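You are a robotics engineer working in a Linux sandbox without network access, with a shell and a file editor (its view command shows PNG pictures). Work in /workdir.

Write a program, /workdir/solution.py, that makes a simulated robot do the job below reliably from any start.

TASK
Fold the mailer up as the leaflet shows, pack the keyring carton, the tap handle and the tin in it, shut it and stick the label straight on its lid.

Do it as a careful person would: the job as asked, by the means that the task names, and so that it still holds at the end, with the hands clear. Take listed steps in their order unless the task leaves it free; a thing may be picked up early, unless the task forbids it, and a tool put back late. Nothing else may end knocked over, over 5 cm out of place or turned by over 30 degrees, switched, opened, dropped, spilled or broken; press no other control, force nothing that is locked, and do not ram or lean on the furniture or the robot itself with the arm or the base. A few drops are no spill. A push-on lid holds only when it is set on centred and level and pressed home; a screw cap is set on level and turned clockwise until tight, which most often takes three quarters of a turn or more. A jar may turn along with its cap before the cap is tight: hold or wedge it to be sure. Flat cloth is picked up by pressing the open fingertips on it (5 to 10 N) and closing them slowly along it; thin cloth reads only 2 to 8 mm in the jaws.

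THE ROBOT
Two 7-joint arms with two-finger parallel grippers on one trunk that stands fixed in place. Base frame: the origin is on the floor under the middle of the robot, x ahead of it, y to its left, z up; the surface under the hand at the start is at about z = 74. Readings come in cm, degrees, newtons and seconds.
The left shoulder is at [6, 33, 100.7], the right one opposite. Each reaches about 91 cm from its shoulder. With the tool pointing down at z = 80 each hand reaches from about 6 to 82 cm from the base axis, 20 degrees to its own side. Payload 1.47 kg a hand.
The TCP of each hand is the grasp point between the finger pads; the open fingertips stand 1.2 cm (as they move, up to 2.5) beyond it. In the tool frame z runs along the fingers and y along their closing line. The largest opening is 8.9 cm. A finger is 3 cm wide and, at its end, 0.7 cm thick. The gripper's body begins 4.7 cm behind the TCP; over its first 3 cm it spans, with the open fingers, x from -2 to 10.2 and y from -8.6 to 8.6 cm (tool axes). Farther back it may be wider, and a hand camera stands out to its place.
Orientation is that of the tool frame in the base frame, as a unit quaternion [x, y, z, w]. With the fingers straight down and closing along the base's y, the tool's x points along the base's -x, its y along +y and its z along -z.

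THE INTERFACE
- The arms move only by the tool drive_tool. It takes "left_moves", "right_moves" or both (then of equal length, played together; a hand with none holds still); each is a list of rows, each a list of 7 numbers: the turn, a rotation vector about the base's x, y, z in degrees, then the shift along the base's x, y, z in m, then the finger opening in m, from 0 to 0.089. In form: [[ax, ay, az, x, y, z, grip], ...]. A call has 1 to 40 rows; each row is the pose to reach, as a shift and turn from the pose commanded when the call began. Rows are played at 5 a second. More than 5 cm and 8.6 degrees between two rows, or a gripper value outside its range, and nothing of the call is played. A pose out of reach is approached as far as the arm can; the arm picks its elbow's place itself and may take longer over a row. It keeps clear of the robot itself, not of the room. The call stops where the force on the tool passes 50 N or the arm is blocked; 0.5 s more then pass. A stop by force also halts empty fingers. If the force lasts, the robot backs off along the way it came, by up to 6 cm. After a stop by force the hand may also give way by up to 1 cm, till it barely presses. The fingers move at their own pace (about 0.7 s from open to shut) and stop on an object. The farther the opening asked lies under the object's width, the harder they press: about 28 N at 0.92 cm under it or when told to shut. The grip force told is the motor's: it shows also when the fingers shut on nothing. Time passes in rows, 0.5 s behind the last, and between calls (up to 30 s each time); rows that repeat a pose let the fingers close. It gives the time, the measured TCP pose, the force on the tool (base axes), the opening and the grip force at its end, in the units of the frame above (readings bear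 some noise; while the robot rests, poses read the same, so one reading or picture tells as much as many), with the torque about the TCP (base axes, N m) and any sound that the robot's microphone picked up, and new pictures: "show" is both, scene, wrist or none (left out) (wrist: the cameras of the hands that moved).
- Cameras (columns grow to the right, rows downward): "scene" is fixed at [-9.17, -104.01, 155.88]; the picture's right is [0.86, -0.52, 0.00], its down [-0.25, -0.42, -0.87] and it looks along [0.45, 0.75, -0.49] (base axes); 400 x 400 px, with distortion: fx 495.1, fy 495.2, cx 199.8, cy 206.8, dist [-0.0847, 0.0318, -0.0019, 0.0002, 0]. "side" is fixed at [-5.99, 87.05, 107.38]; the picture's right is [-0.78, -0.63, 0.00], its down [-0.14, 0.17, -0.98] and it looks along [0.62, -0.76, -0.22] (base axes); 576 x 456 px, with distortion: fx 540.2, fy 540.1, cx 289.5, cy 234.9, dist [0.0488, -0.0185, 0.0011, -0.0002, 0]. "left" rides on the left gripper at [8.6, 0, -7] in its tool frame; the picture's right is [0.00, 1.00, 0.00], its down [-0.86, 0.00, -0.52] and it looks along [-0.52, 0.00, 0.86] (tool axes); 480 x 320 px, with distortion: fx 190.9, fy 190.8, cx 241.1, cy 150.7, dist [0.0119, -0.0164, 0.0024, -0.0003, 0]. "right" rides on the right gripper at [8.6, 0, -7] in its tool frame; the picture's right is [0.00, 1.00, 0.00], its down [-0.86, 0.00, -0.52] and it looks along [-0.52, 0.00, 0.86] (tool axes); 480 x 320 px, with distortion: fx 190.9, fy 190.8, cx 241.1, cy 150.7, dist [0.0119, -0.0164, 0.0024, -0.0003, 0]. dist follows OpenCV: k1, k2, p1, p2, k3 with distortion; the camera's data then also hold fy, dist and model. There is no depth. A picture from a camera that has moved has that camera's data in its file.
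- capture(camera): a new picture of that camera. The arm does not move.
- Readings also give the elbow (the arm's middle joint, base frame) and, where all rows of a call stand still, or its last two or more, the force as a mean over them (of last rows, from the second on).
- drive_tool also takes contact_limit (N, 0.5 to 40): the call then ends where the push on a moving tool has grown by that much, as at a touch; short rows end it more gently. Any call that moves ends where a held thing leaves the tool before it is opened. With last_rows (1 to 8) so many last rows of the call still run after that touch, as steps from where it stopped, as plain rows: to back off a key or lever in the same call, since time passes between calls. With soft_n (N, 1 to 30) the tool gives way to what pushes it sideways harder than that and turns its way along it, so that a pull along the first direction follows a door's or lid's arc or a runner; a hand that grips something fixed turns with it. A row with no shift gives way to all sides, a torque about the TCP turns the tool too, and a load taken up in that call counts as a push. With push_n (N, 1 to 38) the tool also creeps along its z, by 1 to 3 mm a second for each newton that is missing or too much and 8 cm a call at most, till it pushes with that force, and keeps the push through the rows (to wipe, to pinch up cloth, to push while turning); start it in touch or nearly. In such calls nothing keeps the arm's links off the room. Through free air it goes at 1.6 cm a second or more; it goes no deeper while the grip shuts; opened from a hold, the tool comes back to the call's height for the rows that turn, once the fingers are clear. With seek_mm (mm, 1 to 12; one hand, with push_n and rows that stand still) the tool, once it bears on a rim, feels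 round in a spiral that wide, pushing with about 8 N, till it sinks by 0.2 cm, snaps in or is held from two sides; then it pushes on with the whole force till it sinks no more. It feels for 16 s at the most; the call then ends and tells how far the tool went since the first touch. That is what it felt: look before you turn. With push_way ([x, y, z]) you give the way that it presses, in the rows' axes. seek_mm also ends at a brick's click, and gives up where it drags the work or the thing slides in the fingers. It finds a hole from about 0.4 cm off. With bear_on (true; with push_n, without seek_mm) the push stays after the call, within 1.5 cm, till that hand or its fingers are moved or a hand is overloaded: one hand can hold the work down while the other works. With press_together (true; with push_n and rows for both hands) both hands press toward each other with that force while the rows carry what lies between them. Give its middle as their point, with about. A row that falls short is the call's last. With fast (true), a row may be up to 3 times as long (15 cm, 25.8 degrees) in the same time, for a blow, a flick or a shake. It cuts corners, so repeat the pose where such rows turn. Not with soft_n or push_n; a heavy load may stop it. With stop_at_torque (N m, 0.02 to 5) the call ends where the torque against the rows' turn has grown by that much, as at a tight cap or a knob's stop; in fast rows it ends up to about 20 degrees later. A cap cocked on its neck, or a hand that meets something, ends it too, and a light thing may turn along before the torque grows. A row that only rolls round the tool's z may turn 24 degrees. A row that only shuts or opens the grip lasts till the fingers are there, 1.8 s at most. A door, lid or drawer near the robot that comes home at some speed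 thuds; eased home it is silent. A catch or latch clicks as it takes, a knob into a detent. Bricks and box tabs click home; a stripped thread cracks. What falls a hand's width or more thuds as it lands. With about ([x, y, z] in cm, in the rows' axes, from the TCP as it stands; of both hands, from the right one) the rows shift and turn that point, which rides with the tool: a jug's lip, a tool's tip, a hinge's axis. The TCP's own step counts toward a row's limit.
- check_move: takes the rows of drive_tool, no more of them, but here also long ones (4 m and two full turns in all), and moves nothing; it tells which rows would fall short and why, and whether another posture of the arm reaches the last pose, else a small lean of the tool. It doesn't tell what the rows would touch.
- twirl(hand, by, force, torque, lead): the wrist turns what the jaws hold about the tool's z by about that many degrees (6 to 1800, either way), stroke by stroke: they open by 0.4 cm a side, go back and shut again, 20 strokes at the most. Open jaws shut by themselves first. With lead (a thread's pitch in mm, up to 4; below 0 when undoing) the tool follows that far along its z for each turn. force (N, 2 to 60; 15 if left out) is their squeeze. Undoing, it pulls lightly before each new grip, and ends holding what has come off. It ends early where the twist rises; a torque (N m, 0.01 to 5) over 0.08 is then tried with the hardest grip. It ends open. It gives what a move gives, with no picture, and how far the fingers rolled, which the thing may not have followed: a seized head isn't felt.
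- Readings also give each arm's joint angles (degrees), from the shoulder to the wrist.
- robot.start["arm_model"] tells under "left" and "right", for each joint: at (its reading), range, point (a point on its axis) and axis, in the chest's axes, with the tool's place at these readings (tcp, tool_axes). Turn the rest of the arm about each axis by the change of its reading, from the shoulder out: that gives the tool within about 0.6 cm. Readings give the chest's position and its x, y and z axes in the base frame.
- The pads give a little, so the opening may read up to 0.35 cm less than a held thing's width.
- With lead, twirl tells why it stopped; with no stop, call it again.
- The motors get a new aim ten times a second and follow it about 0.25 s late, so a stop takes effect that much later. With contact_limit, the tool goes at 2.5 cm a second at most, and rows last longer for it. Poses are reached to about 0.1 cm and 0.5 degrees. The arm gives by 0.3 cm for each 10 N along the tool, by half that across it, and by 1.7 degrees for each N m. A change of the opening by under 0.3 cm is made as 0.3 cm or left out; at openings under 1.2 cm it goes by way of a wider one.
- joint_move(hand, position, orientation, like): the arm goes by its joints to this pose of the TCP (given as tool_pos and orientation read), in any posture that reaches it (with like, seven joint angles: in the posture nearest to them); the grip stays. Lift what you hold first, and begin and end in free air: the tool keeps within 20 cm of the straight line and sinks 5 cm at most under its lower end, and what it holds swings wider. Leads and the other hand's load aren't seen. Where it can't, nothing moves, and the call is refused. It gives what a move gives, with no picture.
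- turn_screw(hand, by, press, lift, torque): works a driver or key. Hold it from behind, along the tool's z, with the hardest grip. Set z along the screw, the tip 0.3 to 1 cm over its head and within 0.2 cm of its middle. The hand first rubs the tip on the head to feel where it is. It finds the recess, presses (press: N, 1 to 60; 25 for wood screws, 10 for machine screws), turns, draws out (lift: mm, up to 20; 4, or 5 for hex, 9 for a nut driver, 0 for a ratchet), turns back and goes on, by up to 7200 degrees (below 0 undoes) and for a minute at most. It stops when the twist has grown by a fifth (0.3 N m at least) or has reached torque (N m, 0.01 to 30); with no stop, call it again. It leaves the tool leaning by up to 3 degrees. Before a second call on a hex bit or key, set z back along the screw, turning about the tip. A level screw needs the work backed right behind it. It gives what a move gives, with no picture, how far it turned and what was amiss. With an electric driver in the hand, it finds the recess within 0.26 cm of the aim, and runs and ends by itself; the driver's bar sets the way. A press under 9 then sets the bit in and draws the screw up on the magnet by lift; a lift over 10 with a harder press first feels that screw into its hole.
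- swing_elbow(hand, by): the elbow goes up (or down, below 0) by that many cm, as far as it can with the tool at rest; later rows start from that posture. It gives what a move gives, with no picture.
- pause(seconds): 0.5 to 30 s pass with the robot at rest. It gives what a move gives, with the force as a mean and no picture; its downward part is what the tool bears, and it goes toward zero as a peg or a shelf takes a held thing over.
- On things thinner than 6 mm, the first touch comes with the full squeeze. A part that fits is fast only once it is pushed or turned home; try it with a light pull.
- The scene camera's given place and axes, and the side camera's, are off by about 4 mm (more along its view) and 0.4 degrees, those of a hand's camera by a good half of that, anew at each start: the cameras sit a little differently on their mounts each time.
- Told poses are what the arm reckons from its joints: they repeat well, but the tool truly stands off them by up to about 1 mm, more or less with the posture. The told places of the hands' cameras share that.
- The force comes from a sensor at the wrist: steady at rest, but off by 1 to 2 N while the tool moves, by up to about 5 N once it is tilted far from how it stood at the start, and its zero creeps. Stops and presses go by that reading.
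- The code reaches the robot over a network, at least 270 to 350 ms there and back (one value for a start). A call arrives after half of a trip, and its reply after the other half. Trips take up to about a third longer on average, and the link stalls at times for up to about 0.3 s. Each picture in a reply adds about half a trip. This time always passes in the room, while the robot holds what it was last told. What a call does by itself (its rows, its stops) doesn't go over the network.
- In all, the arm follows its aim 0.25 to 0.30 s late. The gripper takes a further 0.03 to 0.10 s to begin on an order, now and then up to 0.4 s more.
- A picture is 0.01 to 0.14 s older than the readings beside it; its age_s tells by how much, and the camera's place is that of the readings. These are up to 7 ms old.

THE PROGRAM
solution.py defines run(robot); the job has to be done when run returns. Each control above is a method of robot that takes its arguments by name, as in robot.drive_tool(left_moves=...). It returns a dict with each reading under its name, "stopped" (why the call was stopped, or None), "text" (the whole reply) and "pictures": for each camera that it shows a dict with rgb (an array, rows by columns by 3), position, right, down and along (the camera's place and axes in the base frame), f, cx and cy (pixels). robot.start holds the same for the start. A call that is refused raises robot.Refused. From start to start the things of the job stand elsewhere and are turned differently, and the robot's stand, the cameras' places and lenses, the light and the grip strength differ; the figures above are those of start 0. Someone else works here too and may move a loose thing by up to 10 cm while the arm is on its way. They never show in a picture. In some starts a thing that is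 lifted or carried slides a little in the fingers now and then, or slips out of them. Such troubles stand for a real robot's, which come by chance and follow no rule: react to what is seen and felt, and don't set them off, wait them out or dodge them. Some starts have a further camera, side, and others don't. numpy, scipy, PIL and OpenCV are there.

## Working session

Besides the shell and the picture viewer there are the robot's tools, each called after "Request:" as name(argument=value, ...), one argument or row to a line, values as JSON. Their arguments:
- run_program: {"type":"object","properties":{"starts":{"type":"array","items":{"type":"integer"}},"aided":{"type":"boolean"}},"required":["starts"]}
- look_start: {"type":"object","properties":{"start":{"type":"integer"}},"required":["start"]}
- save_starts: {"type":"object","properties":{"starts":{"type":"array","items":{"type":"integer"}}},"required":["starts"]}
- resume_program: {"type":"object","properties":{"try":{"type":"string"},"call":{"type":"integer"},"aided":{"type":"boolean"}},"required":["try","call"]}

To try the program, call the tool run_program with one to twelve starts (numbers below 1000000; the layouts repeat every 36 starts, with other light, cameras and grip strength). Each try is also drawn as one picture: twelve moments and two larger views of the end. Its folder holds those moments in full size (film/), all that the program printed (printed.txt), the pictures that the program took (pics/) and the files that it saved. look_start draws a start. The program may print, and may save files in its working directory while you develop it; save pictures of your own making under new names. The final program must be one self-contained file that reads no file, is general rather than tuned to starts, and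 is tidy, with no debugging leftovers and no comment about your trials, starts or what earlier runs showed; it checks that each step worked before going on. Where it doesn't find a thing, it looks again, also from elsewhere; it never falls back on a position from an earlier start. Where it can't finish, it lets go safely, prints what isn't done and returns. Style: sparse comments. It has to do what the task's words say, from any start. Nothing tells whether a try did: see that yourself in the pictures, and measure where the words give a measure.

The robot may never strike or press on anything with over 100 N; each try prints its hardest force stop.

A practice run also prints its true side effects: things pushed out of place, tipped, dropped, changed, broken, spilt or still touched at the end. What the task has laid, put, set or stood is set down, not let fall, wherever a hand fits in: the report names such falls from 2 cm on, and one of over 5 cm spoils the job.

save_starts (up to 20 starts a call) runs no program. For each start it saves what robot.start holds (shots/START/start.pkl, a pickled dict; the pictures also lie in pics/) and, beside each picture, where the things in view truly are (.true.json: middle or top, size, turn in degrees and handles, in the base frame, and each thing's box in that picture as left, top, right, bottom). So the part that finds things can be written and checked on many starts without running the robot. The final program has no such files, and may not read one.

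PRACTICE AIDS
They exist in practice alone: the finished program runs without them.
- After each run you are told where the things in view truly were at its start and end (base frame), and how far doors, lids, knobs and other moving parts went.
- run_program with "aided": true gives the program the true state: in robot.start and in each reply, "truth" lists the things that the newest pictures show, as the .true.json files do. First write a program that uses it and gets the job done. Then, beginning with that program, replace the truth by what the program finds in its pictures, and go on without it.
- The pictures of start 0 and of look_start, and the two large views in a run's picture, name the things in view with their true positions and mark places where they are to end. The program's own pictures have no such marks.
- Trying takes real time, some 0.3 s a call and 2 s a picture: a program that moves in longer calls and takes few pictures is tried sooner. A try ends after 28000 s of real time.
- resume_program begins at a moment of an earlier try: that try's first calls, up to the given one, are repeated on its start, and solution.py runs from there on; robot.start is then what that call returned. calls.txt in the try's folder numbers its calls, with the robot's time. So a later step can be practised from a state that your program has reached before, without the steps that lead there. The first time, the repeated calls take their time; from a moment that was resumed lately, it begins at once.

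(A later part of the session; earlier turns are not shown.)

```bash
cd /workdir; ls; ls runs | tail -20; wc -l src/*; grep -h "Trouble\|STOP" runs/068_start26/log.txt | cut -c1-260
```

```text
__pycache__
arm.py
blank_avg.png
build.py
core.py
crop.py
dev.py
devtail.py
ed.py
exp.py
exp2.py
fake.py
fake2.py
fold.py
g0.py
geo.py
goals.pkl
keep
kin0.py
kin1.py
kin2.py
kin3.py
kin4.py
lay.py
leaf.py
lg.sh
mkjob.py
model.py
mont.py
old
p.py
pics
poses.pkl
runs
shots
solution.py
src
start0
summ.py
t1.py
t10.py
t11.py
t12.py
t13.py
t14.py
t15.py
t16.py
t17.py
t18.py
t19.py
t2.py
t3.py
t4.py
t5.py
t6.py
t7.py
t8.py
t9.py
t9_.py
ta.py
top.py
vis.py
vt.py
065_start19
065_start2
065_start4
065_start5
065_start6
065_start8
066_start12
067_start12
068_start13
068_start16
068_start17
068_start18
068_start2
068_start20
068_start21
068_start22
068_start23
068_start25
068_start26
068_start9
      0 src/__pycache__
    158 src/a_core.py
    150 src/b_arms.py
    145 src/c_mailer.py
    378 src/d_eyes.py
    382 src/e_moves.py
    119 src/f_layout.py
    500 src/g_job.py
   1832 total
43 Trouble: there was nothing to press on
188   STOP stopped in row 2 (right hand):  at 50 N  [0.0, -0.0, -0.0] [-1.0, 0.0, 2.0] [28, 41, 25, 106, 88, 14, -129]
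189 Trouble: stopped in row 2 (right hand): the force on the tool passed its limit at 50 N (the readings are from after the stop); the commanded pose is now the measured one
288   STOP stopped in row 3 (right hand): the held thing left the tool [-0.0, 0.0, 4.0] [-1.0, -0.0, 0.0]
410   STOP stopped in row 3 (right hand):  at 50 N  [0.0, -1.0, 4.0] [-4.0, -0.0, 0.0] [-33, 60, 60, 109, 11, 31, -98]
412 Trouble: stopped in row 3 (right hand): the force on the tool passed its limit at 50 N (the readings are from after the stop); the commanded pose is now the measured one
440   STOP stopped in row 3 (right hand):  at 50 N  [-0.0, -1.0, 4.0] [-2.0, -0.0, 2.0] [-33, 60, 60, 108, 10, 31, -98]
442 Trouble: stopped in row 3 (right hand): the force on the tool passed its limit at 50 N (the readings are from after the stop); the commanded pose is now the measured one
474   STOP stopped in row 3 (right hand):  at 50 N  [-0.0, -1.0, 4.0] [-2.0, -1.0, 1.0] [-33, 60, 60, 108, 11, 31, -99]
476 Trouble: stopped in row 3 (right hand): the force on the tool passed its limit at 50 N (the readings are from after the stop); the commanded pose is now the measured one
507   STOP stopped in row 3 (right hand):  at 50 N  [-0.0, -1.0, 7.0] [-2.0, 0.0, 0.0] [-33, 59, 60, 108, 11, 32, -99]
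508 Trouble: stopped in row 3 (right hand): the force on the tool passed its limit at 50 N (the readings are from after the stop); the commanded pose is now the measured onewc: src/__pycache__: Is a directory
```

```bash
cd /workdir; cat src/a_core.py src/b_arms.py src/c_mailer.py
```

```text
"""Folds a cardboard mailer, packs three things in it, shuts it and labels it.

Lengths are in cm and angles in degrees. The mailer's frame has its origin under the middle of the base,
u toward the lid, v to the left and h up. s is 1 for the left hand or side and -1 for the right.
"""
import re
from collections import Counter
from contextlib import suppress
from dataclasses import dataclass
from functools import partial

import cv2
import numpy as np
from scipy.spatial.transform import Rotation as Rot

TABLE = 74.0
HAND = {1: 'left', -1: 'right'}
SHOULDER = {1: np.array([6, 33]), -1: np.array([6, -33])}
DOWN = Rot.from_quat([0, 1, 0, 0])
UP = np.array([0, 0, 1.0])
CARD = 0.27
HALF_U, HALF_V, EAR_V, WALL = 5.15, 9.33, 9.0, 6.83
OUTER, TOP, INNER, LID, FLAP = 6.79, 0.7, 6.58, 9.94, 6.08


class Trouble(Exception):
    """A move went wrong; the step may be tried again."""


class Unfinished(Exception):
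    """The job can't go on."""


def rx(d): return Rot.from_euler('x', d, degrees=True)
def ry(d): return Rot.from_euler('y', d, degrees=True)
def rz(d): return Rot.from_euler('z', d, degrees=True)
def cos(d): return np.cos(np.radians(d))
def sin(d): return np.sin(np.radians(d))
def ray(d): return np.array([cos(d), sin(d)])
def bearing(d): return np.degrees(np.arctan2(d[1], d[0]))
def norm(d): return np.linalg.norm(d, axis=-1)
def wrap(d, period=360): return (d + period / 2) % period - period / 2
def ramp(x, x0, x1, y0, y1): return float(np.interp(x, [x0, x1], [y0, y1]))
def not_within(x, low, high): return x < low or x > high


def tool(s, lean=0, roll=0, pitch=0):
    """Hand s leans to its own side and (pitch) to the robot; roll 0 has the camera in front, 90 inward."""
    return ry(-pitch) * rx(-s * lean) * rz(s * roll) * DOWN


def tip_length(grip):
    return float(np.interp(grip, [0, 3, 6, 7.5, 8.9], [2.45, 2.47, 2.08, 1.72, 1.2]))


class Frame:
    def __init__(self, origin, yaw, z=TABLE):
        self.o = np.array([origin[0], origin[1], z], float)
        self.yaw = yaw
        self.R = rz(yaw)

    def at(self, p): return self.o + self.R.apply(p)
    def local(self, p): return self.R.inv().apply(np.asarray(p, float) - self.o)

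    def tip(self, p, R, grip=0, x=0, y=0):
        """The pose that puts the point (x, y) of the fingertips' plane at p."""
        R = self.R * R
        return self.at(p) - R.apply([x, y, tip_length(grip)]), R, grip


def backed(pose, by):
    return pose[0] - pose[1].apply([0, 0, by]), pose[1], pose[2]


def between(a, b, step=4.0, turn=8.4, count=None):
    """Poses from a (left out) to b."""
    spin = (b[1] * a[1].inv()).as_rotvec()
    count = count or max(1, int(np.ceil(max(norm(b[0] - a[0]) / step, np.degrees(norm(spin)) / turn) - 1e-6)))
    return [(a[0] + (b[0] - a[0]) * t, Rot.from_rotvec(spin * t) * a[1], a[2] + (b[2] - a[2]) * t)
            for t in np.arange(1, count + 1) / count]


def rolling(a, b):
    """The two straight ways from pose a to pose b: rolling the short way round, and the long way."""
    def split(R):
        z = R.apply(UP)
        axis = np.cross(-UP, z)
        tilt = axis / max(norm(axis), 1e-9) * np.arccos(np.clip(-z[2], -1, 1))
        return tilt, bearing(Rot.from_rotvec(-tilt).apply(R.apply([-1, 0, 0])))
    (tilt0, roll0), (tilt1, roll1) = split(a[1]), split(b[1])
    short, ways = wrap(roll1 - roll0), []
    for turn in (short, short - np.copysign(360, short)):
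        count = int(max(norm(b[0] - a[0]) / 4.5, np.hypot(turn, np.degrees(norm(tilt1 - tilt0))) / 8)) + 1
        ways.append([(a[0] + (b[0] - a[0]) * t, Rot.from_rotvec(tilt0 + (tilt1 - tilt0) * t) * rz(roll0 + turn * t) * DOWN,
                      a[2] + (b[2] - a[2]) * t) for t in np.arange(1, count + 1) / count])
    return ways


class Chain:
    """An arm's kinematics, for many postures at once. Like the robot, it follows the tool with the least joint motion."""

    def __init__(self, s, model, chest):
        self.s, self.at, self.limits = s, np.array(model['at']), np.array(model['range'])
        self.points, self.axes = np.array(model['point']) + chest, np.array(model['axis'])
        self.tcp, self.turn = np.array(model['tcp']) + chest, np.array(model['tool_axes']).T
        self.feeder, self.shunned = np.zeros(2), []
        self.skew = [np.cross(np.eye(3), a / norm(a)) for a in self.axes]
        self.seeds = np.random.default_rng(0).uniform([-90, -50, -90, 60, -130, 20, -180], [90, 60, 90, 140, 130, 120, 180], (160, 7))

    def place(self, q):
        """The tool's position and axes, the joints' points and the Jacobian."""
        M, t, points, axes = np.tile(np.eye(3), (len(q), 1, 1)), np.zeros((len(q), 3)), [], []
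        for p, a, K, by in zip(self.points, self.axes, self.skew, np.radians(q - self.at).T[..., None, None]):
            points.append(M @ p + t)
            axes.append(M @ a)
            M = M @ (np.eye(3) + np.sin(by) * K + (1 - np.cos(by)) * (K @ K))
            t = points[-1] - M @ p
        p, points, axes = M @ self.tcp + t, np.stack(points, 1), np.stack(axes, 1)
        return p, M @ self.turn, points, np.concatenate([np.cross(axes, p[:, None] - points) / 25, axes], 2)

    def reach(self, q, pose, steps=6):
        goal = pose[1].as_matrix()
        for step in range(steps + 1):
            p, M, points, J = self.place(q)
            error = np.c_[(pose[0] - p) / 25, Rot.from_matrix(goal @ M.transpose(0, 2, 1)).as_rotvec()]
            there, square = norm(error) < 4e-3, J.transpose(0, 2, 1) @ J + 1e-4 * np.eye(6)
            if there.all() or step == steps:
                return q, there, points, square
            change = (J @ np.linalg.solve(square, error[..., None]))[..., 0]
            q = q + np.degrees(change * np.minimum(1, 0.4 / (np.abs(change).max(1, keepdims=True) + 1e-9)))

    def postures(self, pose):
        q, there, *_ = self.reach(self.seeds, pose, 25)
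        return wrap(q[there])

    def follow(self, q, way):
        """How much room each posture keeps along the way, about in degrees.

        That is to the stops, singular places, the trunk, the table, the feeder and postures in which the arm got stuck before.
        """
        room = np.full(len(q), 90.0)
        for pose in way:
            alive = room > -60
            if not alive.any():
                break
            before = q[alive]
            now, there, points, square = self.reach(before, pose)
            elbow, wrist = points[:, 3], points[:, 5]
            floor = TABLE + np.interp(norm(wrist[:, :2] - self.feeder), [13, 19], [6, 0])
            room[alive] = np.min([
                room[alive], (now - self.limits[:, 0]).min(1), (self.limits[:, 1] - now).min(1), np.where(there, 90, -90),
                now[:, 3] - 30, 2 * (168 - now[:, 3]), 35 - np.abs(now - before).max(1),
                110 * np.sqrt(np.linalg.eigvalsh(square)[:, 0]) - 3,
                2 * (elbow[:, 2] - TABLE - 18), 2 * (self.s * elbow[:, 1] - 12), 4 * (wrist[:, 2] - floor - 10.5),
                *(np.abs(now - bad).max(1) - 10 for bad in self.shunned[-6:])], 0)
            q = q.copy()
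            q[alive] = now
        return room
from a_core import *


class Arms:
    def __init__(self, robot):
        self.robot, self.last, self.loaded = robot, robot.start, False
        self.chains = {s: Chain(s, robot.start['arm_model'][HAND[s]], robot.start['chest position']) for s in HAND}
        self.cmd = {s: (*self.pose(s), min(8.9, self.opening(s))) for s in HAND}
        self.heard, self.zero = '', {s: 0 for s in HAND}

    def pose(self, s): return np.array(self.last[HAND[s] + '_tool_pos'], float), Rot.from_quat(self.last[HAND[s] + '_orientation'])
    def force(self, s): return np.array(self.last[HAND[s] + '_ft_force'], float) - self.zero[s]
    def tare(self, s): self.zero[s] += self.force(s)
    def opening(self, s): return float(self.last[HAND[s] + '_opening'])
    def joints(self, s): return np.array([self.last[HAND[s] + '_joint angles']], float)
    def sync(self, s): self.cmd[s] = (*self.pose(s), self.cmd[s][2])

    def shifted(self, s, d, grip=None):
        p, R, g = self.cmd[s]
        return p + d, R, g if grip is None else grip

    def rows(self, way, s, step, turn):
        return [row for a, b in zip([self.cmd[s], *way], way) for row in between(a, b, step, turn)]

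    def send(self, rows, **options):
        """Plays as many of the hands' rows as go in one call. Returns how far it came, and whether that was short."""
        moves = {HAND[s] + '_moves': [[*np.degrees((R * self.cmd[s][1].inv()).as_rotvec()).tolist(), *((p - self.cmd[s][0]) / 100).tolist(),
                                       float(np.clip(g / 100, 0, 0.089))] for p, R, g in way[:40]] for s, way in rows.items()}
        self.last = self.robot.drive_tool(**moves, **options)
        stopped, text = self.last['stopped'], self.last['text']
        self.heard += ' '.join(re.findall('heard: (.*)', text))
        cut = re.search(r'(?:stopped in|out of reach.*?) row (\d+)', stopped or text)
        for s, way in rows.items():
            done = min(int(cut.group(1)) if cut else 40, len(way))
            self.cmd[s] = way[done - 1]
        for s in HAND if stopped else rows if cut or 'push_n' in options else ():
            self.sync(s)
        return done, bool(stopped or cut)

    def go(self, s, way, step=4.5, turn=8.4, dwell=0, **options):
        """Drives hand s through [(position, rotation, opening), ...]; False where it ended at the touch asked for."""
        rows = self.rows(way, s, step, turn) + [way[-1]] * dwell
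        while rows:
            other = self.cmd[-s]
            done, short = self.send({s: rows}, **options)
            aim, rows, stopped = rows[done - 1], rows[done:], self.last['stopped']
            if stopped:
                if 'as much as was asked' in stopped:
                    return False
                if 'blocked' in stopped:
                    self.chains[s].shunned.append(self.joints(s))
                if self.loaded or 'left the tool' not in stopped:
                    raise Trouble(stopped)
                if norm(other[0] - self.cmd[-s][0]) > 0.1:
                    self.go(-s, [other])
                rows = [aim, *rows]
            elif short and (norm(self.cmd[s][0] - aim[0]) > 1 or (self.cmd[s][1] * aim[1].inv()).magnitude() > 0.1):
                self.chains[s].shunned.append(self.joints(s))
                raise Trouble(f'the {HAND[s]} arm fell short')
            if short:
                rows = self.rows(rows, s, step, turn)
        return True

    def together(self, rows, **options):
        """Drives the hands through their rows in step."""
        for k in range(0, max(map(len, rows.values())), 40):
            if self.send({s: way[k:] for s, way in rows.items()}, **options)[1]:
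                raise Trouble(self.last['stopped'] or 'an arm fell short')

    def room(self, s, way):
        chain = self.chains[s]
        return chain.follow(chain.postures(way[0]), way).max(initial=-90)

    def lead_in(self, s, way):
        """The better of the two straight ways to the way's first pose, and the room that the arm keeps through both."""
        leads = rolling(self.cmd[s], way[0])
        rooms = [self.chains[s].follow(self.joints(s), lead + way)[0] for lead in leads]
        pick = int(rooms[0] + 3 < min(rooms[1], 10))
        return leads[pick], rooms[pick]

    def change_posture(self, s, pose, joints):
        with suppress(Trouble):
            self.go(s, [self.shifted(s, UP * max(TABLE + 31 - self.cmd[s][0][2], 0), pose[2])])
        with suppress(self.robot.Refused):
            self.last = self.robot.joint_move(hand=HAND[s], position=pose[0].tolist(), orientation=pose[1].as_quat().tolist(),
                                              like=joints.tolist())
            wanted, reached = self.chains[s].place(np.r_[[joints], self.joints(s)])[2][:, 3, 2]
            if wanted < reached - 1.5:
                self.last = self.robot.swing_elbow(hand=HAND[s], by=float(wanted - reached))
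            self.sync(s)

    def prepare(self, s, way, park):
        """Brings the hand, which is in free air, to the way's first pose, in a posture from which the arm can follow the rest.

        The posture is changed, where that is needed, at park.
        """
        if norm(self.pose(s)[0] - self.cmd[s][0]) > 0.25:
            self.sync(s)  # a push leaves the robot's aim off the measured pose
        chain, there = self.chains[s], (park, *way[0][1:])
        lead, room = self.lead_in(s, way)
        if room < 6:
            postures = chain.postures(there)
            rooms = chain.follow(postures, between(there, way[0]) + way)
            merits = np.minimum(rooms, 16) - 0.02 * np.abs(postures - self.joints(s)).sum(1)
            for _ in range(4):
                hopeful = np.flatnonzero(rooms > room + 3)
                if room >= 6 or not len(hopeful):
                    break
                best = hopeful[merits[hopeful].argmax()]
                rooms[np.abs(postures - postures[best]).max(1) < 15] = -np.inf
                self.change_posture(s, there, postures[best])
                lead, room = self.lead_in(s, way)
        self.go(s, lead)


class Rehearsal(Arms):
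    """Stands in for the arms and only notes the poses asked of one hand."""

    def __init__(self, arms, s):
        self.cmd, self.s, self.loaded, self.way = dict(arms.cmd), s, False, []

    def pose(self, s): return self.cmd[s][:2]
    def force(self, s): return np.full(3, np.nan)
    def tare(self, s): pass
    def opening(self, s): return np.nan

    def go(self, s, way, **_):
        if s == self.s:
            self.cmd[s] = self.cmd[s] if self.way else way[0]
            self.way += self.rows(way, s, 4.5, 8.4)
        self.cmd[s] = way[-1]
        return True

    def together(self, rows, **_):
        for s, way in rows.items():
            self.go(s, way[::3] + way[-1:])


def away_from(pose):
    p, R, grip = backed(pose, 6)
    return [(p, R, grip), (np.r_[p[:2], max(p[2], TABLE + 19)], R, grip)]


def rehearse(arms, B, s, stages):
    """The poses that the stages lead the hand through, coming and going along its own axis."""
    stand_in = Rehearsal(arms, s)
    for stage in stages:
        stage(stand_in, B, s)
    way = stand_in.way
    return [backed(way[0], 8), backed(way[0], 4), *way, backed(way[-1], 3), *away_from(way[-1])]
from a_core import *


def mirrored(half): return half + [(u, -v) for u, v in half[::-1]]


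def make_panels():
    """name: (parent, point on the crease, outward direction, outline), all as the blank lies flat."""
    panels = {
        'base': (None, None, None, mirrored([(-5.15, 9.33), (5.15, 9.33)])),
        'front': ('base', (-5.15, 0), (-1, 0), mirrored([(-5.15, 9), (-11.98, 9), (-11.98, 1), (-11.25, 0.7), (-10.98, 0.01)])),
        'back': ('base', (5.15, 0), (1, 0), mirrored([(5.15, 9), (11.98, 9)])),
        'lid': ('back', (11.98, 0), (1, 0), mirrored([(11.98, 8.22), (21.92, 8.22)])),
        'flap': ('lid', (21.92, 0), (1, 0), mirrored([(21.92, 7.8), (26.2, 7.8), (27.47, 7.27), (28, 6)]))}
    for s in HAND:
        def add(name, parent, v, outline):
            panels[name, s] = parent, (0, s * v), (0, s), [(a, s * b) for a, b in outline]
        add('outer', 'base', 9.33, [(-5.15, 9.33), (5.15, 9.33), (5.15, 16.12), (-5.15, 16.12)])
        add('top', ('outer', s), 16.12, [(-4.8, 16.12), (4.8, 16.12), (4.8, 16.82), (-4.8, 16.82)])
        add('inner', ('top', s), 16.82, [(-4.8, 16.82), (4.8, 16.82), (4.5, 23.4), (-4.5, 23.4)])
        for name, e in (('front', -1), ('back', 1)):
            add(name + ' ear', name, 9, [(e * 5.5, 9), (e * 11.65, 9), (e * 11.65, 11.2), (e * 10.3, 13.6), (e * 5.5, 13.6)])
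        add('wing', 'lid', 8.22, [(12.1, 8.22), (21, 8.22), (19, 14.1), (16.3, 14.1), (15, 12.7), (13.5, 11)])
    return panels


PANELS = make_panels()
CREASES = list(PANELS)[1:]
SLOT = {name: 3 + k for k, name in enumerate(CREASES)}
WALLS = ['front', 'back'] + [(name, s) for name in ('outer', 'top', 'inner', 'front ear', 'back ear') for s in HAND]
BLANK = [panel[3] for panel in PANELS.values()]


class Box(Frame):
    """The mailer's frame and the angles of its creases, from its state: x, y and yaw, then the angles of CREASES."""

    def __init__(self, state):
        super().__init__(state[:2], state[2])
        self.angles = dict(zip(CREASES, state[3:]))


class Plan:
    """A raster of a level area: cell (i, j) lies at corner + (i, j) * cell."""

    def __init__(self, corner, size, cell):
        self.corner, self.cell = np.array(corner, float), cell
        self.shape = tuple(int(n / cell) + 1 for n in size)

    def points(self, z):
        grid = np.moveaxis(np.indices(self.shape), 0, -1) * self.cell + self.corner
        return np.dstack([grid, np.full(self.shape, z)])

    def paint(self, outlines):
        raster = np.zeros(self.shape, np.uint8)
        for k, outline in enumerate(outlines):
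            corners = (np.array(outline)[:, 1::-1] - self.corner[::-1]) / self.cell
            cv2.fillPoly(raster, [np.round(16 * corners).astype(np.int32)], k + 1, shift=4)
        return raster

    def gaps(self, outlines):
        """The distance of each cell from the outlines; below zero inside them."""
        return self.distances(self.paint(outlines) > 0)

    def distances(self, cells):
        out, within = (np.minimum(cv2.distanceTransform(part.astype(np.uint8), cv2.DIST_L2, 5), 1e3) for part in (~cells, cells))
        return self.cell * (out - within)

    def index(self, points):
        index = np.clip((points[..., :2] - self.corner) / self.cell + 0.5, 0, np.array(self.shape) - 1).astype(int)
        return index[..., 0], index[..., 1]

    def read(self, raster, points): return raster[self.index(points)]

    def marked(self, points):
        cells = np.zeros(self.shape, bool)
        cells[self.index(points)] = True
        return cells


def rim(outline, spacing):
    """Points along an outline, and the outward direction at each."""
    corners = np.array(outline, float)
    sides = np.roll(corners, -1, 0) - corners
    sense = np.sign(np.sum(corners[:, 0] * sides[:, 1] - corners[:, 1] * sides[:, 0]))
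    rows = [[*(a + d * (k + 0.5) / n), *(sense * d[::-1] * [1, -1] / norm(d))]
            for a, d, n in zip(corners, sides, np.round(norm(sides) / spacing).astype(int)) for k in range(n)]
    return np.hsplit(np.reshape(rows, (-1, 4)), 2)


def rectangle(u0, u1, v0, v1): return [(u0, v0), (u1, v0), (u1, v1), (u0, v1)]


SHEET = Plan((-13, -25), (42, 50), 0.05)
OWNER = SHEET.paint(BLANK)


class Mailer:
    """The mailer's shape in a given state."""

    def __init__(self):
        rims = [rim(outline, 0.8) for outline in BLANK]
        self.panel = np.concatenate([np.full(len(points), k) for k, (points, _) in enumerate(rims)])
        self.flat, self.outward = (np.concatenate(part) for part in zip(*rims))
        self.cut = SHEET.read(OWNER, self.flat + 0.17 * self.outward) == 0
        self.rings = [np.linspace(outline, np.roll(outline, -1, 0), 4, False, axis=1).reshape(-1, 2) for outline in BLANK]

    def places(self, state):
        """For each panel, the turn and shift that take the flat blank's middle plane to where it stands."""
        places = {'base': (rz(state[2]).as_matrix(), np.array([*state[:2], TABLE + CARD / 2]))}
        axes = np.cross([(*PANELS[name][2], 0) for name in CREASES], UP)
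        for name, turn in zip(CREASES, Rot.from_rotvec(axes * np.radians(state[3:])[:, None]).as_matrix()):
            (M, t), point = places[PANELS[name][0]], np.array([*PANELS[name][1], 0.0])
            places[name] = M @ turn, t + M @ (point - turn @ point)
        return [np.array(part) for part in zip(*places.values())]

    def faces(self, state):
        return [t + ring @ M[:, :2].T for M, t, ring in zip(*self.places(state), self.rings)]

    def edges(self, state, eye):
        """Points on the edges of the faces turned to the eye, with the directions along and off the edge."""
        M, t = (part[self.panel] for part in self.places(state))
        points, outward, face = t + np.einsum('nij,nj->ni', M[..., :2], self.flat), np.einsum('nij,nj->ni', M[..., :2], self.outward), M[..., 2]
        side = np.sign(np.sum((eye - points) * face, 1))[:, None]
        return points + side * face * CARD / 2, np.cross(face, outward), outward

    def depths(self, state, eye, points):
        """Where the sight lines through the points meet each panel, as parts of the way to the point."""
        M, t = self.places(state)
        start, way = np.einsum('ki,kij->kj', eye - t, M), np.einsum('ni,kij->nkj', points - eye, M)
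        part = (np.sign(start[:, 2]) * CARD / 2 - start[:, 2]) / np.where(way[..., 2] == 0, 1e-9, way[..., 2])
        met = SHEET.read(OWNER, start + part[..., None] * way) == np.arange(1, len(M) + 1)
        return np.where(met & (part > 0), part, np.inf)

    def telling(self, state, eye):
        """Which edge points end a green face, as seen from the eye: on the outline, and on brown cuts within it."""
        points, along, outward = self.edges(state, eye)
        sight = (points - eye) / norm(points - eye)[:, None]
        across = np.cross(along, sight)
        broad = np.sum(across * outward, 1)
        across *= (np.sign(broad) / np.maximum(norm(across), 1e-6))[:, None]
        seen = self.depths(state, eye, points - 0.2 * outward).min(1) > 1 - 0.15 / norm(points - eye)
        beyond = self.depths(state, eye, points + 0.45 * across).min(1)
        seen &= (np.abs(broad) > 0.2) & (beyond > 1 - 0.5 / norm(points - eye))
        outline = seen & np.isinf(beyond)
        return outline, seen & ~outline & self.cut & (np.sum(sight * outward, 1) < -0.45)
```

```bash
cd /workdir; cat src/e_moves.py
```

```text
from d_eyes import *
from b_arms import *


# Each stage below moves hand s of the arms A about the frame B. In a rehearsal the senses read NaN.

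def bounded(value, low, high): return float(np.clip(np.nan_to_num(value), low, high))


def press(A, s, at, force, depth=0.67):
    """Presses down with that force; at(h) is the pose at the height h over the surface."""
    A.go(s, [at(6), at(1.5), at(0.6)], dwell=1)
    A.tare(s)
    A.go(s, [at(-depth)], step=0.25, dwell=1)
    felt = A.force(s)[2]
    if felt < 2:
        raise Trouble('there was nothing to press on')
    A.go(s, [A.shifted(s, -UP * bounded((force - felt) * depth / max(felt, 12 * depth), 0.2 - depth, 1))], dwell=1)


def slide(A, paths, force):
    """Presses on a thing with the shut fingers of one hand or both, and takes it along the hands' paths."""
    for s, path in paths.items():
        away = path[:, :2] - SHOULDER[s]
        F, R = Frame(path[0], bearing(away[0] + away[-1]), path[0, 2]), tool(s, 0, 180, ramp(norm(away).max(), 35, 78, 5, 35))
        press(A, s, lambda h: F.tip([0, 0, h], R, x=-1.5), force, force / 24)
    A.together({s: [A.shifted(s, point - path[0]) for point in (*path[1:], path[-1])] for s, path in paths.items()},
               push_n=force, push_way=[0, 0, -1])
    for s in paths:
        A.go(s, [A.shifted(s, 3.5 * UP)])


def hold_base(A, B, s):
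    press(A, s, lambda h: B.tip([0, -s * 0.5, CARD + h], tool(s, 45, 90), 4, x=-1.5), 25)


def hold_side(A, B, s):
    press(A, s, lambda h: B.tip([0, s * 18.5, CARD + h], tool(s, 50, 90), 7, x=-1.5), 25)


def hold_front(A, B, s):
    def at(d, grip, out=0, down=0): return B.tip([-HALF_U - out, s * (3.3 + d * sin(45)), 5.2 + d * cos(45) - down], tool(s, 45, 90), grip)
    A.go(s, [at(6, 5, 1), at(0, 5, 1), at(0, 2, 0.2), at(0, 0)], dwell=3)
    if not_within(A.opening(s), 0.12, 1):
        raise Trouble('the front wall is not between the fingers')
    A.go(s, [at(0, 0, 0, 0.5)], dwell=1)


def hold_wall(A, B, s):
    def at(d, grip, out=0): return B.tip([-1.6 - out, s * 8.98, 4.5 + d], tool(s, 0, 0, 20), grip)
    A.go(s, [at(6, 4, 1), at(3.5, 4), at(0, 4), at(0, 2), at(0, 0)], dwell=3)
    if not_within(A.opening(s), 0.3, 2):
        raise Trouble('the side wall is not between the fingers')
    A.go(s, [at(-0.4, 0)], dwell=1)


def pry(A, B, s, spot, way, along, R, grip, push, lift):
    """One finger raises the card's edge by friction, then the other, still low, takes it over.

    Returns the hand's tilt and pose(shift, lean, yaw) for the low finger, the shift counted from the edge as it lay.
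    """
    spot, way, along = (np.array([*p, 0.0]) for p in (spot, way, along))
    span, forward = grip + 0.4, B.R.apply(way)
    x, y = np.copysign(1.5, R.apply([1, 0, 0]) @ way), np.copysign(span / 2, -R.apply([0, 1, 0]) @ along)
    tilt, behind = np.degrees(np.arcsin(lift / span)), -way * span * sin(4)

    def pose(shift, lean, yaw=-4):
        turn = Rot.from_rotvec(np.cross(along, way) * np.radians(yaw)) * Rot.from_rotvec(np.cross(along, UP) * np.radians(lean))
        return B.tip(spot + shift, turn * R, grip, x, y)

    def first(h, gap=0, lean=-1): return pose(behind - way * gap + UP * h, lean, 4)
    A.go(s, [first(4, 0.8), first(1.5, 0.8), first(0.6, 0.8)], dwell=1)
    A.tare(s)
    A.go(s, [first(-0.13, 0.8)], step=0.25, dwell=2)
    sink = bounded((4 - A.force(s)[2]) / 25, -0.15, 0.2)
    A.go(s, [A.shifted(s, -UP * sink)], dwell=7, push_n=push + 1, push_way=forward.tolist())
    spot = spot + B.R.inv().apply(A.pose(s)[0] - first(0)[0])
    A.go(s, [first(0.28)], dwell=1)
    spot = spot + way * bounded((push + A.force(s) @ forward) / 17, -0.2, 0.35)
    A.go(s, [first(0.28), first(0.28), first(0.38, 0, tilt)], turn=4)
    A.go(s, [pose(UP * 0.38, tilt, 0), pose(UP * 0.38, tilt)])
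    return tilt, pose


def lift_front(A, B, s):
    tilt, pose = pry(A, B, s, (-HALF_U - WALL, s * 2), (1, 0), (0, -s), tool(s), 3.6, 9, 0.8)
    def arc(a, back=0): return pose(np.array([WALL * (1 - cos(a)) + ramp(a, 20, 45, 0.05, -0.2) - back, 0, WALL * sin(a) - 0.4]), tilt)
    A.go(s, [arc(a) for a in range(10, 66, 5)], dwell=2)
    A.go(s, [arc(50, 0.5), arc(35, 0.5), arc(25, 1.5)])


def lift_back(A, B, s):
    """Raises the back wall by the front edge of the lid's wing."""
    r, slant = 15.28, 18.7
    tilt, pose = pry(A, B, s, (HALF_U + r, s * 9.9), -ray(s * slant), s * ray(90 + s * slant), tool(s, 0, slant), 2.6, 5.5, 0.9)

    def arc(a, back=0):
        shift = np.array([r * (cos(a) - 1) + back, 0, r * sin(a) - 0.5 - ramp(a, 55, 80, 0, 1)])
        return pose(shift, ramp(a, 10, 45, tilt, -45), ramp(a, 10, 60, -4, -slant))
    A.go(s, [arc(a) for a in np.arange(5, 71, 2.5)], dwell=2)
    A.go(s, [arc(a, 0.5) for a in range(60, 29, -10)] + [arc(25, 2)])


def behind_wing(B, s, a, back=0):
    lap = ramp(a, 55, 80, 1.5, 2.5) * cos(45)
    r = 15.2 - lap * (a > 90)
    p = [HALF_U + r * cos(a) + 0.14 * sin(a) + back, s * (10 - lap), r * sin(a) - lap * (a <= 90)]
    return B.tip(p, rz(s * ramp(a, 20, 70, 12, 0)) * tool(s, 45), x=1.5)


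def fold_back(A, B, s):
    """A crease keeps little more than half of a bend, so the wall goes nearly flat to stand upright afterwards."""
    def low(a, r=6): return B.tip([HALF_U + r * cos(a) + 0.14 * sin(a), s * 5, 0.44 + r * sin(a) - 0.14 * cos(a)], tool(s, 30), x=1.5)
    start = int(np.clip(B.angles['back'] - 12, 15, 60))
    A.go(s, [behind_wing(B, s, start, 2)] + [behind_wing(B, s, a) for a in range(start + 3, 133, 5)] + [behind_wing(B, s, 135)])
    A.go(s, [low(133, 10), low(135, 7)] + [low(a) for a in (140, 145, 150, 155, 160, 164, 166, 168, 170, 172)], dwell=30)
    A.go(s, [low(135, 7), low(133, 10)] + [behind_wing(B, s, a) for a in range(130, 69, -10)])


def square_back(A, B, s):
    start = min(B.angles['back'] - 15, 62)
    A.go(s, [behind_wing(B, s, start, 1)] + [behind_wing(B, s, a) for a in np.linspace(start + 2, 99, 8)], dwell=6)
    A.go(s, [behind_wing(B, s, a) for a in (95, 85, 75)] + [behind_wing(B, s, 68, 1)])


def fold_front(A, B, s):
    def at(a, back=0):
        r = WALL - 1.2 * (a > 90)
        p = [-HALF_U - r * cos(a) - 0.14 * sin(a) - back, s * 3, 0.14 + r * sin(a) - 0.14 * cos(a) - 1.2 * (a <= 90)]
        return B.tip(p, tool(s, 0, 0, ramp(a, 90, 130, 0, 10)), x=-1.5)
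    A.go(s, [at(15, 1.5)] + [at(a) for a in range(15, 136, 5)], dwell=8)
    A.go(s, [at(a) for a in range(125, 59, -10)] + [at(60, 1.5)])


def fold_back_ear(A, B, s):
    def at(u, v, h, swing, lean): return B.tip([HALF_U + u, s * (EAR_V + v), h], rz(s * swing) * tool(s, lean, 90))
    behind = ramp(B.angles['back ear', s], -35, 10, 4.8, 2.8) + ramp(B.angles['back'], 60, 90, 1.2, 0)
    A.go(s, [at(behind, 7, 4.6, -8, 54), at(behind, 3.5, 2.1, -8, 54)])
    A.go(s, [at(0, 3.5, 2.1, -8, 54), at(-1.8, 3.2, 2.1, 8, 55), at(-3, 2.6, 2.1, 35, 56), at(-3.7, 1.2, 2.4, 48, 51),
             at(-3.7, -1, 2.6, 54, 49), at(-2.9, -2.8, 2.6, 59, 49), at(-1.3, -3.4, 2.3, 62, 51)], step=1.2, dwell=5)
    A.go(s, [at(-4, -3.4, 3.5, 58, 49), at(-6, -2.5, 6, 50, 47), at(-8, -1, 11, 30, 42)], step=2)


def fold_front_ear(A, B, s):
    def at(u, v, h=2.4): return B.tip([-HALF_U - u, s * (EAR_V + v), h], tool(s, 25, 0, 5))
    A.go(s, [at(5.5, 3.6, 9), at(5.5, 3.6)])
    A.go(s, [at(*p) for p in ((1, 3.6), (-1, 3.3), (-2.6, 2.4), (-3.2, 0.6), (-3.5, -1.2), (-3.6, -2.6), (-3.2, -3.4), (-2.4, -3.5))], step=1.1, dwell=3)
    A.go(s, [at(-3.8, -3.2, 3), at(-4.2, -2.8, 6), at(-4.2, -1.5, 9)], step=2)


def side_point(outer, roll, r=INNER):
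    """(out, up) from the side's crease to the underside of its inner wall, r along it."""
    return OUTER * ray(outer) + TOP * ray(outer + min(0.7 * roll, 90)) + r * ray(outer + roll) + 0.14 * ray(outer + roll - 90) + [0, 0.14]


def side_bends(B, s): return B.angles['outer', s], B.angles['top', s] + B.angles['inner', s]
def side_raised(B, s): return side_point(*side_bends(B, s))[1] > 3.2


def lift_side(A, B, s):
    full = OUTER + TOP + INNER
    tilt, pose = pry(A, B, s, (1.5, s * (HALF_V + full)), (0, -s), (-1, 0), tool(s, 0, 90), 3.6, 7, 0.8)

    def arc(outer, roll, lean=tilt, yaw=-4):
        out, up = side_point(outer, roll)
        return pose(np.array([0, s * (out - full), up - 0.3]), lean, yaw)
    A.go(s, [arc(*bend) for bend in ((2, 5), (3, 9), (4, 14), (6, 22), (10, 30), (16, 36))], step=0.8)
    A.go(s, [arc(18, 36, -28), arc(18, 36, -28, 0), arc(18, 36, -28, 4)])
    A.go(s, [on_side(B, s, 30, 38, grip=3.6, u=-0.5, pitch=22), on_side(B, s, 42, 40, grip=2.5, u=-1.2, pitch=18)], step=1.2)


def on_side(B, s, outer, roll, back=0, grip=0, u=-1.4, pitch=16):
    """The fingers push the side's edge, later its face; they turn their broad side to it as it comes up."""
    turn = ramp(outer, 47, 90, 90, 0)
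    out, up = side_point(outer, roll) - [0, 2.5] if outer + roll < 90 else side_point(outer, roll, 4.1)
    return B.tip([u, s * (HALF_V + out + back + 1.5 * sin(turn) + 0.4 * cos(turn)), up], tool(s, 0, turn, pitch), grip)


def roll_side(A, B, s):
    """Stands the outer wall up and lays the inner wall over the box."""
    outer, roll = side_bends(B, s)
    if side_raised(B, s):
        bends = np.linspace((min(outer, 47), roll), (47, max(roll, 42)), 5)
        A.go(s, [on_side(B, s, *bends[0], 2)] + [on_side(B, s, *bend) for bend in bends], step=1.2)
    roll = max(roll, 42)
    A.go(s, [on_side(B, s, a, roll) for a in (52, 62, 72)] + [on_side(B, s, 82, roll, u=-1.2, pitch=13)], step=1.2)
    A.go(s, [on_side(B, s, 90, a, u=-1, pitch=8) for a in np.linspace(roll, 92, 6)], step=1, dwell=2)
    A.go(s, [side_jaw(B, s, *side_point(90, 82, 4.1), grip) for grip in (0, 1.5, 3, 4.5, 6, 7.2)], step=1.5, dwell=3)
    A.go(s, [side_jaw(B, s, -4.5, h, grip) for h, grip in ((5.5, 7.2), (5.5, 7.2), (5.2, 6))], step=0.8)


def side_jaw(B, s, v, h, grip, finger=-1, lean=0):
    """The inner (-1) or the outer finger at (v, h) from the side's crease."""
    return B.tip([-0.6, s * (HALF_V + v), h], tool(s, lean, 0, 7), grip, y=s * finger * grip / 2)


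def right_side(A, B, s):
    """Stands a rolled side up again that has sprung back. Pressed too soon, its inner wall would catch on the ears."""
    def at(outer, gap, r, tilt=24): return side_jaw(B, s, *(r * ray(outer) + gap * ray(outer - 90)), 5.2, 1, min(90 - outer + tilt, 56))
    outer = float(np.clip(side_bends(B, s)[0], 35, 90))
    A.go(s, [at(outer, 1, r) for r in (11, 8, 6.5, 5.7)], step=1.5)
    A.go(s, [at(a, 0.25, 5.6) for a in np.linspace(outer, 90, 8)], step=1, dwell=1)
    A.go(s, [at(90, 0.25, 5.6, tilt) for tilt in (16, 8, 0)], turn=4)


def close_side(A, B, s):
    """Pinches the inner wall down against the outer, low, where its tab has to slide over the base."""
    A.go(s, [side_jaw(B, s, *place) for place in ((-4.5, 4.8, 5), (-4.3, 4, 4.5), (-3.9, 2.8, 4.1), (-3.4, 1.9, 3.6), (-2.8, 1.4, 3))], step=0.8, dwell=1)
    A.go(s, [side_jaw(B, s, 0.14, 1.3, grip, 1) for grip in (2.5, 2, 1.5)])
    for _ in range(5):
        A.go(s, [(*side_jaw(B, s, 0.14, 1.3, 1, 1)[:2], 0)], dwell=6)
        if not A.opening(s) > 1.1:
            break
    if A.opening(s) < 0.6:
        raise Trouble('the side is not between the fingers')
    A.go(s, [A.shifted(s, 0, 2.5), A.shifted(s, 0, 2.5), A.shifted(s, UP * 8, 2.5)])


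def seat_side(A, B, s):
    def at(h): return B.tip([-0.6, s * 8.6, h], tool(s, 0, 35))
    A.go(s, [at(9), at(9), at(7.8)])
    A.go(s, [at(6)], step=0.3, dwell=2)
    A.go(s, [A.shifted(s, 3 * UP)])


def over_item(F, item, h, spare=None):
    """The hand holds the item h over the table; with spare, its fingers are that much wider than the item."""
    return *F.tip([0, 0, h + 0.6], tool(1, 0, 0, item.pitch), item.width)[:2], item.width + (spare or -item.squeeze)


def pick_up(A, F, s, item):
    A.go(s, [over_item(F, item, 6, 2), over_item(F, item, 2, 2)])
    if not A.go(s, [over_item(F, item, 0, 2)], step=0.7, contact_limit=6):
        raise Trouble(f'a finger came down on something by the {item.name}')
    A.go(s, [over_item(F, item, 0, 0.3), over_item(F, item, 0)], dwell=3)
    if not_within(A.opening(s) - item.width, 0.4 - item.squeeze, 0.5):
        raise Trouble(f'the {item.name} is not between the fingers')
    A.loaded = True
    A.go(s, [over_item(F, item, 2.5)], step=1.3)


def bring(A, B, s, item, F):
    """Carries the item low over the table to the box's side, and turns it as it is to lie."""
    u, v, _ = B.local(F.o)
    stops = [Frame(B.at([min(u, 16), max(v, 28), 0]), F.yaw), Frame(B.at([0, 28, 0]), F.yaw), Frame(B.at([0, 28, 0]), B.yaw + item.turn)]
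    A.go(s, [over_item(G, item, 2.5) for G in stops], step=2.5, turn=7)


def over_box(B, item, u, v, h, spare=None):
    return *B.tip([item.u + u, v, h + 0.6], tool(1, 0, item.turn, item.pitch or 14), item.width)[:2], item.width + (spare or -item.squeeze)


def stow(A, B, s, item, floor, slid=(0, 0)):
    """Lifts the item over the wall and sets it down on what lies in the box."""
    def at(u, v, *rest): return over_box(B, item, u - slid[0], v - slid[1], *rest)
    A.go(s, [at(-3, 18, 2.8), at(-3, 18, 8.4), at(-0.7, 0, 8.4)], step=2.5)
    for u in (0, 0.6, -0.6):
        A.go(s, [at(u - 0.3, 0, 7.8)])
        A.go(s, [at(u, 0, 5.5), at(u, 0, floor - 0.8)], step=0.6, contact_limit=4)
        if not A.pose(s)[0][2] > at(u, 0, floor + 1)[0][2]:
            break
        A.go(s, [at(u - 0.3, 0, 8.4)])
    else:
        raise Trouble(f'the {item.name} does not go down into the box')
    A.loaded = False
    A.go(s, [A.shifted(s, 0, item.width + 0.5)], dwell=2)
    A.go(s, [at(u - 0.8, 0, floor + 6, 0.5), at(u - 2, 0, floor + 11, 0.5)])


def put_back(A, B, s, item, F):
    u, v, _ = B.local(A.cmd[s][0])
    if abs(v) < 16:
        A.go(s, [over_box(B, item, *p) for p in ((u - item.u, v, 8.4), (-3, 18, 8.4), (-3, 18, 2.8))], step=2.5)
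    A.go(s, [over_item(F, item, 2.5)], step=2.5)
    A.go(s, [over_item(F, item, -0.5)], step=0.6, contact_limit=4)
    A.loaded = False
    A.go(s, [A.shifted(s, 0, item.width + 2)], dwell=2)


def fold_wing(A, B, s):
    def at(u, v, swing, h=11.8): return B.tip([HALF_U + u, s * (8.22 + v), h], rz(s * swing) * tool(s, 48, 90))
    A.go(s, [at(3, 8, -8, 14), at(3, 4.8, -8)])
    A.go(s, [at(0, 4.8, -8), at(-2.5, 4.4, 8), at(-4.2, 3.2, 30), at(-5, 1.2, 45), at(-4.7, -1.5, 55), at(-3.5, -3.4, 62), at(-1.6, -4.3, 66)], step=1.2, dwell=8)
    A.go(s, [at(-4.5, -4, 62), at(-7, -2.5, 55, 13), at(-8, 0, 38, 16)], step=2)


def fold_flap(A, B, s):
    """Takes the upright flap loosely between the fingers, from the side, and rolls it forward."""
    def at(a, grip, out=0):
        r = 3.6 + out * cos(75)
        p = [HALF_U - 0.4 - r * sin(a), s * (4.5 + out * sin(75)), CARD / 2 + WALL + LID + r * cos(a)]
        return B.tip(p, ry(-a) * tool(s, 75, 270), grip)
    A.go(s, [at(0, 5, 5), at(0, 5), at(0, 1.5), at(0, 0.7)], dwell=2)
    A.go(s, [at(a, 0.7) for a in range(8, 97, 8)], dwell=5)
    A.go(s, [at(85, 0.7), at(70, 0.7), at(55, 0.7), at(55, 3), at(55, 3), at(55, 3, 4)])


def lid_point(lid, r, gap=0):
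    """(u, h) of a point r along the lid, on its outer side."""
    return np.array([HALF_U, CARD / 2 + WALL]) + r * ray(90 + lid) + gap * ray(lid)


def limp(B): return B.angles['lid'] > 14


def on_flap(B, s, lid, flap, up=0):
    """The flap's edge lies under the shut fingers at first; later their corner pushes its face."""
    lap = 3.3 if limp(B) else 2.3
    u, h = lid_point(lid, LID) + FLAP * ray(90 + lid + flap) + 0.14 * ray(lid + flap) - lap * ray(90 + max(lid + flap, 94))
    return B.tip([u, -s * 2.6, h + up], tool(s, 12, 0, 4), x=-1.5)


def on_lid(B, s, lid, gap=0, r=5.5):
    u, h = lid_point(lid, r, 0.15 + 0.3 * sin(lid) + gap)
    return B.tip([u, s * ramp(r, 0, 5.5, 2.8, 4.5), h], rz(-s * 14) * tool(s, 55, 0, -18), x=1.5)


def tuck_flap(A, B, s):
    """Hand s bends the flap under while the other lowers the lid. Their pushes cancel, so the box stays in place.

    A lid that was bent before comes down by itself; then the other hand stands behind the box meanwhile.
    """
    lid, flap = B.angles['lid'], B.angles['flap']
    def behind(gap): return on_lid(B, -s, 0, gap, -2.8) if limp(B) else on_lid(B, -s, lid, gap + 0.8)
    A.go(-s, [backed(behind(2.5), 5), behind(2.5), behind(0.3)])
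    A.go(s, [on_flap(B, s, lid, flap, 4), on_flap(B, s, lid, flap, 1.5)], dwell=1)
    A.tare(s)
    bent = min(lid + 10, 48)
    A.go(s, [on_flap(B, s, *bend) for bend in np.linspace((lid, flap), (bent, 106), 7)], step=1.2)
    if norm(A.force(s)) < 1.2:
        raise Trouble('the finger has missed the flap')
    lids = np.linspace(bent, 64, 18)
    rows = {s: [on_flap(B, s, angle, min(106 + 2.4 * k, 128, 179 - angle)) for k, angle in enumerate(lids)]}
    if limp(B):
        A.together(rows)
        A.go(s, [on_flap(B, s, 62, 119, -2.2)], step=0.4)
        A.go(-s, [behind(1.2), on_lid(B, -s, 0, 1.2, 4), on_lid(B, -s, 45, 1.5)], step=3)
        A.go(-s, [on_lid(B, -s, angle) for angle in (50, 57, 64)], step=0.7)
    else:
        A.together(rows | {-s: [on_lid(B, -s, angle, max(1.6 - 0.4 * k, 0)) for k, angle in enumerate(lids)]})
    A.go(s, [A.shifted(s, B.R.apply(d)) for d in ([-1, 0, 0.3], [-2, s, 2], [-5, s * 8, 7])], step=1.5)


def press_lid(A, B, s):
    A.go(s, [on_lid(B, s, angle) for angle in np.linspace(max(B.angles['lid'], 52) + 4, 96, 7)], step=0.6, dwell=5)
    A.go(s, [A.shifted(s, 4 * UP)])


def label_grip(F, swing, slope, v=0, h=0, grip=0, u=0):
    """The right hand lies on its side and holds the label's near right corner."""
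    return F.tip([u - 0.1 - 3 * cos(swing), v - 2.6, h], rx(-slope) * rz(-swing) * tool(-1, 90, 180), grip, x=-1.5)


def peel_label(A, F, s, swing):
    def at(*place): return label_grip(F, swing, *place)
    A.go(s, [at(30, -8, 8, 2.4, -8 * sin(swing)), at(14, -6, 1.5, 2.4, -6 * sin(swing)), at(14, 0, 0.1, 2.4)], dwell=1)
    A.go(s, [at(14, 0, 0.1, 1), at(14, 0, 0.1)], dwell=3)
    A.go(s, [at(*p) for p in ((25, 0.1, 0.5), (35, 0.3, 1), (45, 0.7, 1.8), (45, 1.4, 3), (45, 2.2, 4.4), (45, 2.5, 7))], step=0.4, turn=3)
    A.go(s, [at(45, 0, 12, 0, -3)])


def lay_label(A, F, s, swing):
    def at(*place): return label_grip(F, swing, *place)
    A.go(s, [at(45, 1.5, 12), at(45, 1.5, 8)], step=3, turn=6, dwell=2)
    A.go(s, [at(*p) for p in ((45, 1.8, 5.5), (45, 1.4, 4.5), (43, 0.8, 3.2), (40, 0.4, 2.2), (36, 0.2, 1.5), (33, 0.15, 1.1))], step=0.5, dwell=1)


def pin_label(A, F, s):
    A.go(s, [F.tip([0, v, h], tool(s, 40, 270), x=1.5) for v, h in ((6, 5), (2.5, 1.5))])
    A.go(s, [F.tip([0, 2.5, h], tool(s, 40, 270), x=1.5) for h in (0.5, -0.5)], step=1, dwell=2)


def leave_label(A, F, s, swing):
    def at(*place): return label_grip(F, swing, *place)
    A.go(s, [at(33, 0.42, 1.52, 1.4)], dwell=3)
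    A.go(s, [at(33, 0.45 - d, 1.5 + 0.1 * d, 1.4, -0.3 * d) for d in (0.7, 1.5, 3, 6)], step=0.7)


def smooth_label(A, F, s):
    """Presses the label down, from the end that is stuck on to the other."""
    for v in (3.4, 1.7, 0, -1.7, -3.4):
        A.go(s, [F.tip([0, v, h], tool(s), 0) for h in (2.5, 1.2, 0.5, 0.15, -0.2, -0.5, -0.5, -0.5, 2.5)])
```

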